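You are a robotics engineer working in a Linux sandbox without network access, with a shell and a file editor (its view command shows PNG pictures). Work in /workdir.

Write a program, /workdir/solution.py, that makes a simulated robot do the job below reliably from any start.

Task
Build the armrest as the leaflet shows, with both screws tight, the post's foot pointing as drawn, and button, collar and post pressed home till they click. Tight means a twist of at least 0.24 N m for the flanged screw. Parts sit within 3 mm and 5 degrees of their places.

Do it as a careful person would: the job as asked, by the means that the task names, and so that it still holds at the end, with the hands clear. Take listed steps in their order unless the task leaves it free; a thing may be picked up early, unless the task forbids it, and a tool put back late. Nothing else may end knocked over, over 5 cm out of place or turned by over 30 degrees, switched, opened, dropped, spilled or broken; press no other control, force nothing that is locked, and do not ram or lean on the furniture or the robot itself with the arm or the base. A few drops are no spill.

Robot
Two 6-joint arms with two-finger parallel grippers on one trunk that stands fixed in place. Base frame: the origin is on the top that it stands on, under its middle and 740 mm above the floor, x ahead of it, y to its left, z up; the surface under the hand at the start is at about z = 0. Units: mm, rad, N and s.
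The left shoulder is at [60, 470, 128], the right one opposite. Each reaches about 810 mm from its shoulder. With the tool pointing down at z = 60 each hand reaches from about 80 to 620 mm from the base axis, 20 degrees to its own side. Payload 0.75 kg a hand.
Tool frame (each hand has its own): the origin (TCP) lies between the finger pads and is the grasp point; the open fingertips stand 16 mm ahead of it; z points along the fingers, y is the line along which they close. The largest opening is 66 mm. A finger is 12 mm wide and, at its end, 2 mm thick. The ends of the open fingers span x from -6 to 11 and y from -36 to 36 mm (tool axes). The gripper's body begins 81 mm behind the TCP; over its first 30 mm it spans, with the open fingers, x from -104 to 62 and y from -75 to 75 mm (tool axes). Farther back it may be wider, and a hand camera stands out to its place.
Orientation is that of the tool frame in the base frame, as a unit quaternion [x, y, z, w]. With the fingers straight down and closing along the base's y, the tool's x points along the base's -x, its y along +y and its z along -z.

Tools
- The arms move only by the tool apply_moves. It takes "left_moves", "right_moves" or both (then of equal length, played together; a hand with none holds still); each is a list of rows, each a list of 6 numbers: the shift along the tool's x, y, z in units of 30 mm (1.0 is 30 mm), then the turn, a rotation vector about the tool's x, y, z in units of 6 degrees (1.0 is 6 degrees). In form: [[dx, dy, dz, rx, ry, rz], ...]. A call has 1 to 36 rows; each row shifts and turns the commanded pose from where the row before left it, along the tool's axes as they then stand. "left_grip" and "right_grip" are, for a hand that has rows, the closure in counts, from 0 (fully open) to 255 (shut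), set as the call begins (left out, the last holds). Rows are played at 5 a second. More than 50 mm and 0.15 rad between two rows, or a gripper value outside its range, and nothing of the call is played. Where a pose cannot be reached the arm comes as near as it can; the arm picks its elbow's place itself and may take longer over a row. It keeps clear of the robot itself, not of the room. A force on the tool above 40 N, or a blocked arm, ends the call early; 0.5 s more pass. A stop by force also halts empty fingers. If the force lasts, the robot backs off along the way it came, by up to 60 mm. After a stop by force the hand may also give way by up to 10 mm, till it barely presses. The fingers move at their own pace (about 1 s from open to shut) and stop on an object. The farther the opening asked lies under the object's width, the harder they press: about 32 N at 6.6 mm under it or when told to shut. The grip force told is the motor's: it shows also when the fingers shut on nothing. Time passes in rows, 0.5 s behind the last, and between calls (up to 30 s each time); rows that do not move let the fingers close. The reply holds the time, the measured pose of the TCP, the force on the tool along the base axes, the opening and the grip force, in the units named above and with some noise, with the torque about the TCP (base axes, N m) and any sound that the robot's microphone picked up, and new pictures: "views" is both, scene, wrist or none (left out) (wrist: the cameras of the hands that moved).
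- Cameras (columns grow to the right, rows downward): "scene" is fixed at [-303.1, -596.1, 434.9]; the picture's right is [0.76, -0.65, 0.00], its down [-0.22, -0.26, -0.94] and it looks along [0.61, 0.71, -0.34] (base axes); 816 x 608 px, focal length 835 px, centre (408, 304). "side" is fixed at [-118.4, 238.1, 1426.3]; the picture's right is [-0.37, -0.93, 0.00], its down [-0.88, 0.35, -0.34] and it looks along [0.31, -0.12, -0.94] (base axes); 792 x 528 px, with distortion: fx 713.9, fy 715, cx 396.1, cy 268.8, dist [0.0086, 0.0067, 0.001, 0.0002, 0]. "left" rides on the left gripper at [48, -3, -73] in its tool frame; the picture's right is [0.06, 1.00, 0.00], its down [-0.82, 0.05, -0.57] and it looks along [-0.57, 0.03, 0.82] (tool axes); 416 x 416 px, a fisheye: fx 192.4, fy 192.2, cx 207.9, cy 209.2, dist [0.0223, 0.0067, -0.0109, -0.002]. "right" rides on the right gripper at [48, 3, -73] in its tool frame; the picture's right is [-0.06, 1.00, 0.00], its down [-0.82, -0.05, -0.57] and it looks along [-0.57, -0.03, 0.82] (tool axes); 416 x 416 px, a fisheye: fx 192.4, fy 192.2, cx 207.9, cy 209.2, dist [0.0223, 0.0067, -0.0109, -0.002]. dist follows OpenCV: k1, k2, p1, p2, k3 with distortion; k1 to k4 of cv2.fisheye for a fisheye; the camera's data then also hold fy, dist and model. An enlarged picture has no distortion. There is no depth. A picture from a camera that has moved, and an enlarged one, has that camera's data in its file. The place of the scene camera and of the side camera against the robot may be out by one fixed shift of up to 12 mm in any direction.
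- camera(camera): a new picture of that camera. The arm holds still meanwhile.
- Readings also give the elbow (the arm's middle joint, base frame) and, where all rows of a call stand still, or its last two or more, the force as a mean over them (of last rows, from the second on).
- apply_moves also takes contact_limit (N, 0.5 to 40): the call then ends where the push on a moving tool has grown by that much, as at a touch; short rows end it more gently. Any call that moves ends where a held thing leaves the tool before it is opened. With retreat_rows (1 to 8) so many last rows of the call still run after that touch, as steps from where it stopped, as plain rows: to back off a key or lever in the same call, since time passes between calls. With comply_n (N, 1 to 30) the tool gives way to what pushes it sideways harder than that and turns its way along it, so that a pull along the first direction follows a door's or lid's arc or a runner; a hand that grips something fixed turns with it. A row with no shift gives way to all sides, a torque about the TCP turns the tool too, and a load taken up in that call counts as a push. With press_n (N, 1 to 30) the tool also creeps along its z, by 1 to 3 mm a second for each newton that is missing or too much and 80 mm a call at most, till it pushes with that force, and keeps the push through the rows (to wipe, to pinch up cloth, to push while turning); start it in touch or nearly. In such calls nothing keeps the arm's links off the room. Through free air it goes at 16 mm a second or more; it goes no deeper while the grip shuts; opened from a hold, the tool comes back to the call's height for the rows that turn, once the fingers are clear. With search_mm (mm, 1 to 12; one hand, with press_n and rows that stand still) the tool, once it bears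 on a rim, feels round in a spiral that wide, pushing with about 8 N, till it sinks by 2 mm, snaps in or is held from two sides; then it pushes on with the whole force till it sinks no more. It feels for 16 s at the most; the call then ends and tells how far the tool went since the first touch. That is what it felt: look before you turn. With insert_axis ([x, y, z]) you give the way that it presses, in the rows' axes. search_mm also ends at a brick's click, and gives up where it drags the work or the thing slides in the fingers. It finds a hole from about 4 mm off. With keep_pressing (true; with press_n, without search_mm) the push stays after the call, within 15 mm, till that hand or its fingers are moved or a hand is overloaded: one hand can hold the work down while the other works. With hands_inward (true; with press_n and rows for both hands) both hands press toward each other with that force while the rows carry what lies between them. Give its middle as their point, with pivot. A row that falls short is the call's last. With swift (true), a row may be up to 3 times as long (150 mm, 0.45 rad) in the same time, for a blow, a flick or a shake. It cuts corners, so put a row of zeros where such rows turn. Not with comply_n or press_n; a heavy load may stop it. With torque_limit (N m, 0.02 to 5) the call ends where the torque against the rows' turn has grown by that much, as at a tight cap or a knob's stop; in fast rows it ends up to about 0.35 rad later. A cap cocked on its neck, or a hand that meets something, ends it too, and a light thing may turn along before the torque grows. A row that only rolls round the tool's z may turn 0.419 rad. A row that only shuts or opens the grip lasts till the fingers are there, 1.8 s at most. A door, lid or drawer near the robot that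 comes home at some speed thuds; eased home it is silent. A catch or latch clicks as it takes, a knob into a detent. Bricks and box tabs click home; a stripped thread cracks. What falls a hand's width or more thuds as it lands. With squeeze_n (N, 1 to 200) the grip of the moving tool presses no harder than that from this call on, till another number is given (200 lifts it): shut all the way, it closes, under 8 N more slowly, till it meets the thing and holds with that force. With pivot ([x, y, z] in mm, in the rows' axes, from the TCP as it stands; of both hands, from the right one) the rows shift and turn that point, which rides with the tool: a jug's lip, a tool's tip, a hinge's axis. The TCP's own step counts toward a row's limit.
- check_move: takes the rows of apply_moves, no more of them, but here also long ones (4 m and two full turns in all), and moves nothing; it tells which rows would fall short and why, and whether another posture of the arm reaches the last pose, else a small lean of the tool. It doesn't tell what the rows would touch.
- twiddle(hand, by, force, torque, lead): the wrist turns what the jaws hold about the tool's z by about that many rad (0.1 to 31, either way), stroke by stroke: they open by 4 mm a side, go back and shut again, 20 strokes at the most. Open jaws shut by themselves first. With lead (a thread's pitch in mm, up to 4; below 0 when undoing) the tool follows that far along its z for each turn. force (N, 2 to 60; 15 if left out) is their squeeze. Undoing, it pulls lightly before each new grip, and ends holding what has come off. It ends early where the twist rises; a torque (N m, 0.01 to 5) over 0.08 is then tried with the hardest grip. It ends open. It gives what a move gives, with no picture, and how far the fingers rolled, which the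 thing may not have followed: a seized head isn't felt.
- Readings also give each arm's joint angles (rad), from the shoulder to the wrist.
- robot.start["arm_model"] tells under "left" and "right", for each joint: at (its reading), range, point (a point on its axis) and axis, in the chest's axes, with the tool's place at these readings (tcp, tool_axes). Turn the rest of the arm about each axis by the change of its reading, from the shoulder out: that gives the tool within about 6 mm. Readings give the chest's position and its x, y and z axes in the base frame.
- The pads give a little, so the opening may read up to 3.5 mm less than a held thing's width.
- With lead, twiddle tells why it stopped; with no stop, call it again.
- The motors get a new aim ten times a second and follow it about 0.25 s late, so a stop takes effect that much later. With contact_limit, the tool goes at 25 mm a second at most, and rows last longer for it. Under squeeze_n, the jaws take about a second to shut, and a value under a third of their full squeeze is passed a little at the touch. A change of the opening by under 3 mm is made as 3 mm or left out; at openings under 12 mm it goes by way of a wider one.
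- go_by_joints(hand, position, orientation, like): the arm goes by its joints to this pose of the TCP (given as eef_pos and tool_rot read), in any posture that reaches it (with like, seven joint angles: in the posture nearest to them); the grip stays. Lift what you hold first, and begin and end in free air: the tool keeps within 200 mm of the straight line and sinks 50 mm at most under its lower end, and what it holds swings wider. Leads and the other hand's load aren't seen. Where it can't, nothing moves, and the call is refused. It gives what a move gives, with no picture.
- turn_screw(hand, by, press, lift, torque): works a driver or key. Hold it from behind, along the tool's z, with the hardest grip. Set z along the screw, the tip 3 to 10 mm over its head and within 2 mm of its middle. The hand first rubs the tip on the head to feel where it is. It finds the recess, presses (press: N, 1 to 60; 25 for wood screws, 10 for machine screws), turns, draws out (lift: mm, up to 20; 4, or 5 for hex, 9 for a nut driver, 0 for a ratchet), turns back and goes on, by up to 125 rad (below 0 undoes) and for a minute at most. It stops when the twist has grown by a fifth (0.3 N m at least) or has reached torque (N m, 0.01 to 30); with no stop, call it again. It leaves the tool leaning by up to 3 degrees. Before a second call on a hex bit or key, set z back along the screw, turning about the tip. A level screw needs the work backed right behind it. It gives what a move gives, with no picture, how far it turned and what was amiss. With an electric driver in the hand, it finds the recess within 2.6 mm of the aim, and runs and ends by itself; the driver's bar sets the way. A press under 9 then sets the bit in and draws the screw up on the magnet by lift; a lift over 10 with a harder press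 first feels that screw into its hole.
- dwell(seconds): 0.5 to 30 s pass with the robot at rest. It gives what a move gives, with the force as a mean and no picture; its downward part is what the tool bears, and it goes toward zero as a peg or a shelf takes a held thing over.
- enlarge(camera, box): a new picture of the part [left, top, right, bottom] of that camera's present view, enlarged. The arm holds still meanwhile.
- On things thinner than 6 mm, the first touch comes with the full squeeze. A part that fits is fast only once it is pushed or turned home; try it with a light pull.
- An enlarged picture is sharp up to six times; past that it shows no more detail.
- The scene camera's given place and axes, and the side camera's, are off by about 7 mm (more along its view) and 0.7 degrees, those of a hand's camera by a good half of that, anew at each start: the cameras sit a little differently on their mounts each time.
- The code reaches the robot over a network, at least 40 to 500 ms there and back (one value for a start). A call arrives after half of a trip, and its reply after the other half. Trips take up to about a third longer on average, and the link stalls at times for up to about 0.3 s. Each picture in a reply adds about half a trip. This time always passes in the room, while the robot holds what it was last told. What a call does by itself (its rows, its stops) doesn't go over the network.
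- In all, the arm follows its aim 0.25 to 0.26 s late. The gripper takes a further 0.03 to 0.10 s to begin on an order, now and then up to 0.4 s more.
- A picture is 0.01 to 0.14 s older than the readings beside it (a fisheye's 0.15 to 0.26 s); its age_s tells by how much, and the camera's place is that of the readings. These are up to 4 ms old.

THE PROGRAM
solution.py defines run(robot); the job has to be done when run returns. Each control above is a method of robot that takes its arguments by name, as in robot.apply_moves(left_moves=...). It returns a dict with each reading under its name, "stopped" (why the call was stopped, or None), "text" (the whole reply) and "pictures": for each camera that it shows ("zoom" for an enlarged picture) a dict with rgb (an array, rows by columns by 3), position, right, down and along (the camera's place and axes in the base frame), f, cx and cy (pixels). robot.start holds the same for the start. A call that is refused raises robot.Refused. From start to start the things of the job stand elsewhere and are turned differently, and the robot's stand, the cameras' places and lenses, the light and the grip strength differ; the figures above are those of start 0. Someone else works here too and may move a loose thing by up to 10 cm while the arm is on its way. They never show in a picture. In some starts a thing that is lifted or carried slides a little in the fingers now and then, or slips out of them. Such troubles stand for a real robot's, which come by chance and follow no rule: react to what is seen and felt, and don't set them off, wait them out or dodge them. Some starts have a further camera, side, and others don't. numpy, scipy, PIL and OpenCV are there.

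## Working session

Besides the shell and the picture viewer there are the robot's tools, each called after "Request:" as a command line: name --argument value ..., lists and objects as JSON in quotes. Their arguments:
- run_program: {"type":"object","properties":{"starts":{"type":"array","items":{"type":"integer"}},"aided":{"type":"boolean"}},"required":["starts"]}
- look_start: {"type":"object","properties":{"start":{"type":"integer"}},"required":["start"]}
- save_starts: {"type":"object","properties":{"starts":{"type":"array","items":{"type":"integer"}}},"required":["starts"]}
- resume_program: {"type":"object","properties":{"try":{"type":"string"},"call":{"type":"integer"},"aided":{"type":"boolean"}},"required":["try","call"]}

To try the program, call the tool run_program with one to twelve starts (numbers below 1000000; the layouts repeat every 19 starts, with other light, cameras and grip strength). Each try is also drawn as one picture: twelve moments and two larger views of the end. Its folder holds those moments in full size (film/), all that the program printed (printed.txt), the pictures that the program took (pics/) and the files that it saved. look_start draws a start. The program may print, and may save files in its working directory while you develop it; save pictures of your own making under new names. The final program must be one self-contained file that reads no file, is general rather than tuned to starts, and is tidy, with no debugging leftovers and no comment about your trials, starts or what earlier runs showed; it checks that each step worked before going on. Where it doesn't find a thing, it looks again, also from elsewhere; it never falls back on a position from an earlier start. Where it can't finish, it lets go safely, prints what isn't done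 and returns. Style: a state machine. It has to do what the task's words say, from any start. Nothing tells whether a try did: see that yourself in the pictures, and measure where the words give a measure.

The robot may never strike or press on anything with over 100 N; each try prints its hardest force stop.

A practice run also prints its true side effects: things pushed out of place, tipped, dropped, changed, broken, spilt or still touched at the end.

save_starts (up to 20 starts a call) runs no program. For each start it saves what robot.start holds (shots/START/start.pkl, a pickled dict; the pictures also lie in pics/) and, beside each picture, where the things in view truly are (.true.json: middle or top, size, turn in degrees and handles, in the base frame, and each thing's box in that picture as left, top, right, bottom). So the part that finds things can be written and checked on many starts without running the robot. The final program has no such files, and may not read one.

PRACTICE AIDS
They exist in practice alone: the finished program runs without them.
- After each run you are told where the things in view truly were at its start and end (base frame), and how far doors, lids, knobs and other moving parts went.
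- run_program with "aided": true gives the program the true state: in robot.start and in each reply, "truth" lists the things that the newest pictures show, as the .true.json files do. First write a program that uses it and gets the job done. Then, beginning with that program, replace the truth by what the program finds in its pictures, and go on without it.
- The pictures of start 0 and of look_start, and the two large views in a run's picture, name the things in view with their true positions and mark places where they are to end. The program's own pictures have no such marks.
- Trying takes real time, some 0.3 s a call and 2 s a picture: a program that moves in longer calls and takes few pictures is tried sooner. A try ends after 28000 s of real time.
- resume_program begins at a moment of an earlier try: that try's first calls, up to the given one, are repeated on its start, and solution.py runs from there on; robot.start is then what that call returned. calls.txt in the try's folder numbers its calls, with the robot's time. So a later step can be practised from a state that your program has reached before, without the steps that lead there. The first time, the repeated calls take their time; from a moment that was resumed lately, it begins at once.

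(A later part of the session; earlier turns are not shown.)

```bash
cd /workdir; ls; wc -l dev/*.py
```

```text
dev
pics
runs
shots
solution.py
start0
tmp
tools_montage.py
    74 dev/aid.py
    40 dev/ba2.py
    45 dev/basic.py
    29 dev/fake.py
    75 dev/m_cell.py
   186 dev/m_find.py
   104 dev/m_geom.py
   372 dev/m_hand.py
   141 dev/m_job.py
    77 dev/m_kin.py
    79 dev/m_move.py
   128 dev/m_parts.py
   199 dev/m_plan.py
   156 dev/m_screw.py
   214 dev/m_shapes.py
   202 dev/m_skill.py
   136 dev/m_stock.py
   347 dev/m_vision.py
   146 dev/m_work.py
    31 dev/mover.py
    73 dev/param.py
    29 dev/sv.py
    23 dev/trace.py
    36 dev/util.py
  2942 total
```

```bash
cd /workdir/dev; cat m_geom.py m_kin.py m_parts.py m_plan.py m_cell.py
```

```text
import collections
import contextlib
import enum
import functools
import itertools
import math

import cv2
import numpy as np
from scipy import ndimage
from scipy.spatial.transform import Rotation

# ---------------------------------------------------------------------------
# Poses: 4 x 4 matrices, millimetres
# ---------------------------------------------------------------------------
EX, EY, EZ = np.eye(3)
DOWN = np.diag([-1.0, 1.0, -1.0])


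def vec(*values):
    return np.array(values, float)


def unit(v):
    v = np.asarray(v, float)
    return v / (np.linalg.norm(v, axis=-1, keepdims=True) + 1e-12)


def rot(rotvec):
    return cv2.Rodrigues(np.asarray(rotvec, float))[0]


def rotvec(R):
    return Rotation.from_matrix(R).as_rotvec()


def about(axis, degrees):
    return rot(unit(axis) * math.radians(degrees))


def pose(p=(0, 0, 0), R=None):
    T = np.eye(4)
    T[:3, 3] = p
    if R is not None:
        T[:3, :3] = R
    return T


def inv(T):
    return pose(-T[:3, :3].T @ T[:3, 3], T[:3, :3].T)


def apply(T, points):
    return np.asarray(points, float) @ T[:3, :3].T + T[:3, 3]


def shifted(T, shift):
    return pose(T[:3, 3] + shift, T[:3, :3])


def nudged(T, twist):
    """T shifted by twist[:3] and turned about its own origin by twist[3:], in the outer axes."""
    return pose(T[:3, 3] + twist[:3], rot(twist[3:]) @ T[:3, :3])


def gap(A, B):
    """The twist that nudges B onto A."""
    return np.r_[A[:3, 3] - B[:3, 3], rotvec(A[:3, :3] @ B[:3, :3].T)]


def apart(A, B):
    """Distance (mm) and angle (degrees) between two poses."""
    d = gap(A, B)
    return np.linalg.norm(d[:3]), math.degrees(np.linalg.norm(d[3:]))


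def angle(a, b):
    return math.degrees(math.acos(np.clip(unit(a) @ unit(b), -1, 1)))


def turn_onto(a, b):
    """The smallest rotation that takes direction a to direction b."""
    axis = np.cross(a, b)
    if np.linalg.norm(axis) < 1e-9:
        axis = np.cross(a, EX if abs(unit(a)[0]) < 0.9 else EY)
    return about(axis, angle(a, b))


def frame(z, y):
    """Axes with this z and with y as near to the given one as can be."""
    z = unit(z)
    x = unit(np.cross(y, z))
    return np.c_[x, np.cross(z, x), z]


def heading(v):
    return math.degrees(math.atan2(v[1], v[0]))


def cross(a, b):
    """np.cross for rows of vectors, without its overhead."""
    return np.stack([a[..., 1] * b[..., 2] - a[..., 2] * b[..., 1],
                     a[..., 2] * b[..., 0] - a[..., 0] * b[..., 2],
                     a[..., 0] * b[..., 1] - a[..., 1] * b[..., 0]], -1)
from m_geom import *


# ---------------------------------------------------------------------------
# Kinematics of one arm: waist, shoulder, elbow, forearm roll, wrist pitch, wrist roll
# ---------------------------------------------------------------------------
def rot_y(a):
    c, s = math.cos(a), math.sin(a)
    return np.array([[c, 0, s], [0, 1, 0], [-s, 0, c]])


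def rot_z(a):
    c, s = math.cos(a), math.sin(a)
    return np.array([[c, -s, 0], [s, c, 0], [0, 0, 1]])


def wrapped(a):
    return (a + math.pi) % (2 * math.pi) - math.pi


class Chain:
    """Joint angles are kept right-handed about the links, whichever way the motors count."""
    JOINTS = [0, 1, 3, 4, 5, 6]

    def __init__(self, model, chest):
        points = np.array(model["point"])
        mirror = np.sign(model["axis"][0][2])
        self.signs = vec(mirror, 1, 1, mirror, 1, mirror)
        self.limits = np.sort(np.array(model["range"])[self.JOINTS] * self.signs[:, None], 1)
        self.shoulder = points[1] + chest
        upper = points[3] - points[1]
        self.upper = np.linalg.norm(upper)
        self.fore = np.linalg.norm(points[5] - points[3])
        self.hand = np.linalg.norm(model["tcp"] - points[5])
        self.crank = math.atan2(math.hypot(upper[0], upper[1]), upper[2]) - model["at"][1]

    def links(self, q):
        """Elbow, wrist, the axes of all joints and the tool's pose."""
        base = rot_z(q[0])
        elbow = self.shoulder + self.upper * (base @ rot_y(q[1] + self.crank))[:, 2]
        fore = base @ rot_y(q[1] + q[2])
        wrist = elbow + self.fore * fore[:, 2]
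        rolled = fore @ rot_z(q[3])
        R = rolled @ rot_y(q[4]) @ rot_z(q[5])
        axes = np.array([EZ, base[:, 1], base[:, 1], fore[:, 2], rolled[:, 1], R[:, 2]])
        return elbow, wrist, axes, pose(wrist + self.hand * R[:, 2], R)

    def forward(self, q):
        return self.links(q)[3]

    def jacobian(self, q):
        elbow, wrist, axes, T = self.links(q)
        levers = T[:3, 3] - np.array([self.shoulder, self.shoulder, elbow, wrist, wrist, wrist])
        return np.c_[cross(axes, levers), axes].T

    def solutions(self, T, margin=0.0):
        """The elbow-up joint angles that give this pose."""
        d = T[:3, 3] - self.hand * T[:3, 2] - self.shoulder
        level, far = math.hypot(d[0], d[1]), np.linalg.norm(d)
        if not 120 < far < self.upper + self.fore - 0.5:
            return []
        line = math.atan2(level, d[2])
        lift = math.acos((self.upper ** 2 + far ** 2 - self.fore ** 2) / (2 * self.upper * far))
        drop = math.acos((self.fore ** 2 + far ** 2 - self.upper ** 2) / (2 * self.fore * far))
        waist, shoulder = math.atan2(d[1], d[0]), line - lift - self.crank
        M = (rot_z(waist) @ rot_y(line + drop)).T @ T[:3, :3]
        pitch = math.acos(np.clip(M[2, 2], -1, 1))
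        found = []
        for s in (1, -1):
            q = vec(waist, shoulder, line + drop - shoulder, math.atan2(s * M[1, 2], s * M[0, 2]),
                    s * pitch, math.atan2(s * M[2, 1], -s * M[2, 0]))
            if np.all(q > self.limits[:, 0] + margin) and np.all(q < self.limits[:, 1] - margin):
                found.append(q)
        return found

    def inverse(self, T, near, margin=0.0):
        return min(self.solutions(T, margin), key=lambda q: np.abs(q - near).sum(), default=None)
from m_shapes import *


# ---------------------------------------------------------------------------
# The parts: how each can be held, and how it can rest on the bench
# ---------------------------------------------------------------------------
class Grasp:
    """The tool's pose in a part's frame, with the width that the fingers close on."""

    def __init__(self, point, axes, width, bite, cost):
        self.point, self.width, self.cost = vec(*point), width, cost
        self.tool = pose(self.point - axes @ (TIP - bite * EZ), axes)

    def least_cost(self, place):
        """What speaks against this grasp of a part in this place: chiefly how far the tool leans."""
        return self.cost + (math.degrees(math.acos(np.clip(-place[2, :3] @ self.tool[:3, 2], -1, 1))) / 25) ** 2


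def pinches(point, width, bite, tilts, across=(EY, -EY), toward=-EZ, cost=0.0):
    """Grasps whose fingertips pass a point by `bite`, coming along `toward` or tilted from it."""
    return [Grasp(point, frame(about(y, tilt) @ toward, y), width, bite, cost) for y in across for tilt in tilts]


class Kind:
    """What is known of a sort of thing.

    `marks` are points inside it, by the colour that it has there. `rests` are the ways in which it lies still,
    the usual one first, and `topples` those from which it falls into one of them. A large thing is looked
    for at the heights `levels`, and may lean by about `lean` degrees."""

    def __init__(self, name, shape, marks=None, grasps=(), rests=(), turns=1, reversible=False, topples=(), levels=(), lean=1.5):
        self.name, self.shape, self.marks, self.grasps, self.round = name, shape, marks, grasps, turns > 2
        self.levels, self.lean = levels, lean
        rims = [(x + r * c, y + r * s, z) for x, y, z0, z1, r0, r1, _ in shape.limbs for z, r in ((z0, r0), (z1, r1))
                for c, s in ((1, 0), (0, 1), (-1, 0), (0, -1))]
        points = np.r_[shape.rows[:, :3], np.reshape(rims, (-1, 3)), np.zeros((int(not len(shape.rows)), 3))]
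        self.points = points[::len(points) // 120 + 1]
        self.middle = (points.min(0) + points.max(0)) / 2
        self.radius = np.linalg.norm(points - self.middle, axis=1).max()
        self.twins = [pose(R=about(EZ, 360 * k / turns)) for k in range(turns)]
        if reversible:
            self.twins += [pose(2 * self.middle[2] * EZ, about(EX, 180)) @ twin for twin in self.twins]
        self.rests, self.topples = ([pose(vec(*-(R @ self.middle)[:2], -(points @ R[2]).min()), R) for R in turned]
                                    for turned in (rests, topples))

    def alike(self, T):
        """All poses that look the same as this one."""
        return [T @ twin for twin in self.twins]

    def nearest(self, T, wanted):
        """The pose that looks the same as T and is turned least from the wanted one."""
        best = max(self.alike(T), key=lambda option: np.sum(option[:3, :3] * wanted[:3, :3]))
        if self.round:
            best[:3, :3] = turn_onto(wanted[:3, 2], best[:3, 2]) @ wanted[:3, :3]
        return best


class Thing:
    def __init__(self, kind, T=None, fixed=False):
        self.kind, self.T = kind, T
        self.fixed = fixed          # whether it is furniture, or part of the armrest by now
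        self.last = None            # where it was before it got lost

    @property
    def middle(self):
        return apply(self.T, self.kind.middle)

    def balls(self):
        return np.c_[apply(self.T, self.kind.points), np.zeros(len(self.kind.points))]

    def lose(self):
        if self.T is not None:
            self.last, self.T = self.middle, None


def tipped(*degrees, axis=EX):
    return [about(axis, d) for d in degrees]


def lattice(xs, ys, zs):
    return np.stack(np.meshgrid(xs, ys, zs, indexing="ij"), -1).reshape(-1, 3).astype(float)


def hoop(radius, zs, count=6):
    return np.array([about(EZ, 360 * k / count) @ (radius, 0, z) for k in range(count) for z in zs])


STEEP = (0, 10, -10, 20, -20, 30, -30, 40, -40, 48, -48, 60, -60)
ALL_ROUND = STEEP + (75, -75, 90, -90, 105, -105, 120, -120, 135, -135, 150, -150, 180)

PLATE = Kind(
    "plate", strap_shape(2.0, 4, 102, 24), {"pale": lattice((-98, -69, -41, -14, 14, 41, 69, 98), (-18, 18), 2)},
    pinches((0, 0, 2), 48, 3, STEEP[:7], (EY,)) + pinches((0, 0, 2), 48, 0.6, (0,), (EY,), cost=4),
    tipped(0), 2, reversible=True, levels=(22, 0, 12, PAD_TOP, STUD_TOP))
SLEEVE = Kind(
    "sleeve", sleeve_shape(),
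    {"dark": np.r_[lattice((-94, -70, -40, 40, 70, 94), (-15, 15), 5), lattice((-19, 19), (-9, 9), (50, 92))]},
    pinches((0, 0, 70), 31.2, 4, STEEP) + pinches((0, 0, 70), 51.2, 4, STEEP[5:], (EX, -EX), cost=3),
    tipped(0, 96, -96), levels=(0, 12, 22, 42, STUD_TOP))
SCREW = Kind(
    "screw", screw_shape(), {"grey": np.r_[hoop(8, [12.5]), lattice(0, 0, (2, 7, 15))]},
    pinches((0, 0, 12.6), 20, 3.6, STEEP, (EY,)) + pinches((0, 0, 5), 5.7, 2.5, (132, -132), (EY,)),
    tipped(0, 58, 180), 24, topples=tipped(85))
SPRING = Kind(
    "spring", spring_shape(), {"grey": hoop(3.8, (2, 9, 17, 24), 4)},
    pinches((0, 0, 18), 11, 2.5, ALL_ROUND[:17], (EY,)), tipped(0, 90), 24, reversible=True)
BUTTON = Kind(
    "button", button_shape(), {"orange": hoop(11, (3, 19))},
    pinches((0, 0, 12), 27, 4, ALL_ROUND, (EY,)), tipped(0, 180, 90), 24)
COLLAR = Kind(
    "collar", collar_shape(), {"grey": np.r_[lattice((-26, 26), (-15, 0, 15), (3, 15)), lattice((-9, 9), (-16, 16), (3, 15))]},
    pinches((0, 0, 9), 38.4, 4, ALL_ROUND, (EY,)) + pinches((0, 0, 9), 58.4, 4, ALL_ROUND, (EX,), cost=2),
    tipped(0, 180, 90) + tipped(90, axis=EY), 2, lean=3)
POST = Kind(
    "post", post_shape(), {"black": np.r_[lattice((-10, 10), 0, np.linspace(10, 144, 7)), lattice((-12, 12), (25, 50, 76), 152.5)]},
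    [grasp for s in (1, -1) for height, tilts, cost in ((122, (-17, -8, -28), 0), (111, (-17, -28), 1.5), (95, (0, 17, -17), 1), (70, (0, 17, -17), 3))
     for grasp in pinches((0, 0, height), 20, 8, tilts, (s * EY,), -s * EX, cost)],
    tipped(88.5, -88.5, axis=EY) + tipped(95, 180), levels=(0, 14, 40), lean=6)
DRIVER = Kind(
    "screwdriver", driver_shape(),
    {"yellow": lattice(0, (-7, 7), (108, 116, 190, 196)), "black": lattice(0, (-9, 9), (135, 155, 175)), "grey": lattice(0, 0, (30, 60, 85))},
    pinches((0, 0, 170), 33.4, 9, (-19,), (EY,), toward=-EX), tipped(-88.5, axis=EY), 24, levels=(0, 14, 40))
LEAFLET = Kind(
    "leaflet", leaflet_shape(),
    {"white": np.r_[lattice(2, np.linspace(-203, 203, 9), 5), lattice(20, (-203, 203), 40)],
     "bench": np.r_[lattice(-9, np.linspace(-203, 203, 9), 0), lattice((0, 15), (-222, 222), 0)]}, rests=tipped(0))
PAD = Kind("pad", studs_shape())
STAND = Kind("stand", stand_shape())
from m_hand import *
from m_parts import *


# ---------------------------------------------------------------------------
# Planning: clearance, routes, and stances for taking and leaving parts
# ---------------------------------------------------------------------------
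class Room:
    """The solids that one arm has to keep clear of."""

    def __init__(self, placed, balls=()):
        solids = []
        for shape, T in placed:
            solids += [(apply(T, middle), T[:3, :3], half, False) for middle, half in shape.boxes]
            solids += [(apply(T, (x, y, (z0 + z1) / 2)), T[:3, :3], vec(r, r, (z1 - z0) / 2), True) for x, y, r, z0, z1 in shape.drums]
        solids += [(ball[:3], np.eye(3), np.full(3, ball[3]), True) for ball in balls]
        self.middles, self.axes, self.halves, self.drums = (np.array(column) for column in zip(*solids))

    def distances(self, points, chosen):
        local = np.abs((points[None] - self.middles[chosen, None]) @ self.axes[chosen])
        drums = self.drums[chosen]
        local[drums, :, 0] = np.hypot(local[drums, :, 0], local[drums, :, 1])
        local[drums, :, 1] = 0
        out = local - self.halves[chosen, None]
        return np.linalg.norm(np.maximum(out, 0), axis=2) + np.minimum(out.max(2), 0)

    def clearance(self, balls, far=60.0):
        """The least distance of any of the balls from any solid, up to `far`."""
        middle = balls[:, :3].mean(0)
        extent = (np.linalg.norm(balls[:, :3] - middle, axis=1) + balls[:, 3]).max()
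        near = np.flatnonzero(self.distances(middle[None], slice(None))[:, 0] < extent + far)
        return min(far, (self.distances(balls[:, :3], near) - balls[:, 3]).min()) if len(near) else far


def placed_balls(T, balls):
    return np.c_[apply(T, balls[:, :3]), balls[:, 3]]


def arm_balls(hand, q):
    """Balls along the upper arm and the forearm."""
    q = q + hand.calibration.bend(q)
    elbow, wrist = hand.chain.links(q)[:2]
    shoulder = hand.chain.shoulder
    corner = shoulder + 300 * (rot_z(q[0]) @ rot_y(q[1]))[:, 2]
    centres = np.r_[np.linspace(shoulder, corner, 6), np.linspace(elbow, wrist, 7)]
    return np.c_[centres + hand.calibration.x[9:12], np.full(len(centres), 28.0)]


class Stance:
    """One hand at one grasp of a part in one place: joints there, backed off, and lifted."""
    BACK = 42.0

    def __init__(self, hand, grasp, place, joints, opening, cost):
        self.hand, self.grasp, self.place, self.opening, self.cost = hand, grasp, place, opening, cost
        self.q, self.backed, self.lifted = joints
        self.T = place @ grasp.tool


class Planner:
    POSTURE = vec(0, 0.3, 1.3, 0, 1.5, 0)

    def __init__(self, cell, hand, thing=None):
        """Plans for this hand, with the thing it is about to move left out of the room."""
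        self.cell, self.hand, self.thing = cell, hand, thing
        placed = [(t.kind.shape, t.T) for t in cell.things if t.T is not None and t is not thing and t is not hand.held]
        self.solids = placed + [(cell.jig_shape, cell.jig), (cell.wall_shape, cell.jig)]
        self.room = Room(self.solids)

    def joints(self, T, near=None):
        """Joint angles for a pose in the usual posture, well off the arm's limits."""
        hand = self.hand
        reach = T[:3, 3] - hand.chain.hand * T[:3, 2] - hand.chain.shoulder
        if np.linalg.norm(reach) > 640 or math.hypot(*reach[:2]) < 120 or math.hypot(*(T[:3, 3] - hand.chain.shoulder)[:2]) < 170:
            return None
        q = hand.joints_for(T, self.POSTURE if near is None else near, 0.12)
        if q is None or q[4] < 0.3 or abs(q[3]) > 2.3 or self.stretch(q) > 599:
            return None
        return q

    def stretch(self, q):
        return np.linalg.norm(self.hand.chain.links(q + self.hand.calibration.bend(q))[1] - self.hand.chain.shoulder)

    def stance(self, grasp, place, lift=30.0, plays=(7, 5, 3.5)):
        """The stance for this grasp and place if the hand has room for it, else None."""
        T = place @ grasp.tool
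        if T[2, 2] > (0.1 if T[2, 3] > 50 else -0.5) or abs(T[2, 1]) > (0.14 if self.thing.kind.round else 0.5):
            return None
        joints = []
        for goal in (T, T @ pose(-Stance.BACK * EZ), shifted(T, lift * EZ)):
            joints.append(self.joints(goal, joints[0] if joints else None))
            if joints[-1] is None or np.abs(joints[-1] - joints[0]).max() > 1.0:
                return None
        if self.room.clearance(arm_balls(self.hand, joints[0])) < 5:
            return None
        own = Room([(self.thing.kind.shape, place)])
        for play in plays:
            opening = min(Hand.OPEN, round(grasp.width + 2 * play))
            balls = hand_balls(opening)
            margins = np.interp(balls[:, 2], (-80, -20, 16), (7, 3, 1))
            low = placed_balls(T, balls)
            if (low[:, 2] - low[:, 3] - 2 * (margins - 1)).min() < 0.8:
                return None
            balls = np.c_[balls[:, :3], balls[:, 3] + margins]
            swept = np.vstack([placed_balls(T @ pose(-back * EZ), balls) for back in (0, 12, 28)])
            room = self.room.clearance(swept, 10)
            if room > 0 and own.clearance(swept, 10) > 0:
                stretch = max(self.stretch(q) for q in joints)
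                cost = (grasp.least_cost(place) + (max(0, stretch - 560) / 25) ** 2 + (plays[0] - play) / 2
                        + 1.5 * max(0, 1 - room / 8) + max(0, abs(joints[0][5]) - 2.2) + 2 * max(0, 0.7 - joints[0][4]))
                return Stance(self.hand, grasp, place, joints, opening, cost)
        return None

    def cheapest(self, offers, places, **options):
        """The best stance at any of the places, or None. `offers` tells what each grasp costs elsewhere."""
        pairs = [(extra + grasp.least_cost(place), grasp, place) for grasp, extra in offers.items() for place in places]
        best = None
        for least, grasp, place in sorted(pairs, key=lambda pair: pair[0]):
            if best and least > best.cost - 0.05:
                break
            stance = self.stance(grasp, place, **options)
            if stance:
                stance.cost += offers[grasp]
                best = stance if not best or stance.cost < best.cost else best
        return best

    def stances(self, places, **options):
        """The cheapest stance for each grasp that has one."""
        found = {grasp: self.cheapest({grasp: 0}, places, **options) for grasp in self.thing.kind.grasps}
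        return {grasp: stance for grasp, stance in found.items() if stance}

    def vantage(self, point, far, turn, slant=14):
        """Joint angles from which the camera sees a point `slant` off the tool's axis, the hand turned by about `turn`."""
        hand = self.hand
        outward = about(EZ, heading(point - hand.chain.shoulder))
        for lean, swing in sorted(((a, b) for a in (0, 15, 30, 45, -15) for b in (0, 30, -30, 70, -70)), key=lambda o: math.hypot(2 * o[0], o[1])):
            R = outward @ about(EY, -lean) @ about(EZ, turn + swing) @ DOWN
            T = pose(point - R @ (hand.mount[:3, 3] + far * about(EY, -slant) @ EZ), R)
            q = self.joints(T)
            if q is not None and self.margin(q, hand.balls(Hand.OPEN), self.room) > 18:
                return q
        return None

    # -- routes ------------------------------------------------------------
    def margin(self, q, balls, room):
        """Clearance of the hand, its load and the arm; the bench counts half."""
        moved = placed_balls(self.hand.calibration.forward(q), balls)
        return min(room.clearance(moved, 35), room.clearance(arm_balls(self.hand, q), 35) + 10, (moved[:, 2] - moved[:, 3]).min() / 2)

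    def raised(self, q, height):
        """The same pose higher up, drawn in toward the shoulder where the reach asks for it."""
        T = self.hand.calibration.forward(q)
        inward = unit((self.hand.chain.shoulder - T[:3, 3]) * (1, 1, 0))
        for pull in (0, 0.25, 0.5, 0.8):
            found = self.joints(shifted(T, height * (EZ + pull * inward)), q)
            if found is not None and np.abs(found - q).max() < 1.2:
                return found
        return None

    def route(self, goal, opening):
        """Joint angles along a roomy way to the goal, or None."""
        hand, start = self.hand, self.hand.q
        balls = hand.balls(opening)
        other = self.cell.other(hand)
        room = Room(self.solids, np.r_[arm_balls(other, other.q), placed_balls(other.T, hand_balls(66)[-21:])] + (0, 0, 0, 15))
        least = min(8, self.margin(start, balls, room) - 1.5, self.margin(goal, balls, room) - 1.5)
        legs = {}

        def leg(a, b):
            key = a.tobytes() + b.tobytes()
            if key not in legs:
                length = max(apart(hand.chain.forward(a), hand.chain.forward(b))[0], 200 * np.abs(b - a).max())
                path = np.linspace(a, b, int(length / 14) + 2)[1:]
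                cost = length
                for q in path:
                    margin = self.margin(q, balls, room)
                    cost += length / len(path) * 12 * max(0, 1 - margin / 32) ** 2 if margin > least else math.inf
                    if cost == math.inf:
                        break
                legs[key] = (cost, list(path))
            return legs[key]

        def ends(q):
            return [[]] + [[up] for up in (self.raised(q, height) for height in (45, 100, 170)) if up is not None]

        firsts, lasts, best = ends(start), ends(goal), (math.inf, None)
        detours = [[]] + [[self.POSTURE * (0, 1, 1, 1, 1, 0) + (start + goal) / 2 * (1, 0, 0, 0, 0, 1) - (0, back, 0, 0, -back, 0)]
                          for back in (0.1, 0.35, 0.6)]
        for detour in detours:
            for first in firsts:
                for last in lasts:
                    points = [start] + first + detour + last + [goal]
                    cost, path = 25.0 * len(points), []
                        if cost < best[0]:
                            cost, path = cost + leg(a, b)[0], path + leg(a, b)[1]
                    best = min(best, (cost, path), key=lambda option: option[0])
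            if best[1] is not None:
                break
        return best[1]
from m_plan import *


# ---------------------------------------------------------------------------
# The bench: the jig, the things on it and both hands
# ---------------------------------------------------------------------------
class Cell:
    def __init__(self, robot):
        self.robot = robot
        self.lens = {side: View(robot.start["pictures"][side]) for side in ("left", "right")}
        self.hands = [Hand(self, side) for side in ("left", "right")]
        self.jig_shape, self.jig_spots, self.wall_shape = jig_shape(), jig_spots_shape(), wall_shape()
        self.jig = None
        self.pad, self.leaflet = Thing(PAD, fixed=True), Thing(LEAFLET, fixed=True)
        self.plate, self.driver, self.sleeve, self.post = Thing(PLATE), Thing(DRIVER), Thing(SLEEVE), Thing(POST)
        self.screws = [Thing(SCREW), Thing(SCREW)]
        self.spring, self.button, self.collar = Thing(SPRING), Thing(BUTTON), Thing(COLLAR)
        self.things = [Thing(STAND, np.eye(4), fixed=True), self.pad, self.leaflet, self.plate, self.driver, self.sleeve,
                       self.post, *self.screws, self.spring, self.button, self.collar]
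        self.heard = []

    def call(self, control, **arguments):
        try:
            reply = getattr(self.robot, control)(**arguments)
        except self.robot.Refused as refusal:
            raise Trouble(f"{control} was refused: {refusal}") from refusal
        if "left_eef_pos" in reply:
            for hand in self.hands:
                hand.read(reply)
        if "heard" in reply:
            self.heard.append(str(reply["heard"]))
        return reply

    def other(self, hand):
        return self.hands[1 - self.hands.index(hand)]

    def where(self, thing):
        for hand in self.hands:
            if hand.held is thing:
                return hand.T @ hand.hold
        return thing.T

    def screens(self, skip=None):
        """What may hide an edge."""
        found = [(t.kind.shape, self.where(t), 1.0) for t in self.things if t is not skip and t.T is not None]
        return found if skip is self.jig_shape else found + [(self.jig_shape, self.jig, -0.6)]

    def sight_jig(self, hand):
        """Corrects the hand's calibration by the jig as its present pictures show it."""
        T, others = hand.T, self.screens(self.jig_shape)
        lever = carried(self.jig[:3, 3] - T[:3, 3])
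        doubt = lever @ hand.calibration.doubt(hand.q) @ lever.T
        prior = np.linalg.inv(4 * doubt)
        sure = math.degrees(math.sqrt(np.trace(doubt[3:, 3:]))) < 0.9
        views = sorted(hand.views, key=lambda v: v.f)
        start = self.jig
        if not sure:
            start = search_shape(views[0], self.jig_shape, start, 36, others, turns=range(-8, 9, 2))[1]
            fits = []
            for tip in ((0, 0), (2.5, 0), (-2.5, 0), (0, 2.5), (0, -2.5)):
                tipped = nudged(start, np.r_[0, 0, 0, np.radians(tip), 0])
                fits.append(fit_shape(views[:1], self.jig_shape, tipped, prior, others, (5, 4, 3, 2), self.jig))
            start = max(fits, key=lambda f: f.share - 0.3 * f.rms).T
        else:
            start = fit_shape(views[:1], self.jig_shape, start, prior, others, (3, 2), self.jig).T
        fit = fit_shape(views, self.jig_shape, start, prior, others, (4, 2.5, 2), self.jig)
        if fit.share < 0.55 or fit.count < 80:
            return fit
        information = np.linalg.inv(fit.cov) - prior + spread(100, 30)
        error = np.linalg.solve(information, np.linalg.inv(fit.cov) @ gap(fit.T, self.jig))
        error = np.where(np.abs(error) < 2 * np.abs(gap(fit.T, self.jig)) + 1e-3, error, gap(fit.T, self.jig))
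        back = np.linalg.inv(lever)
        hand.calibration.learn(hand.q, self.jig @ inv(nudged(self.jig, error)) @ T, 2 * back @ np.linalg.inv(information) @ back.T)
        hand.refresh()
        return fit
```

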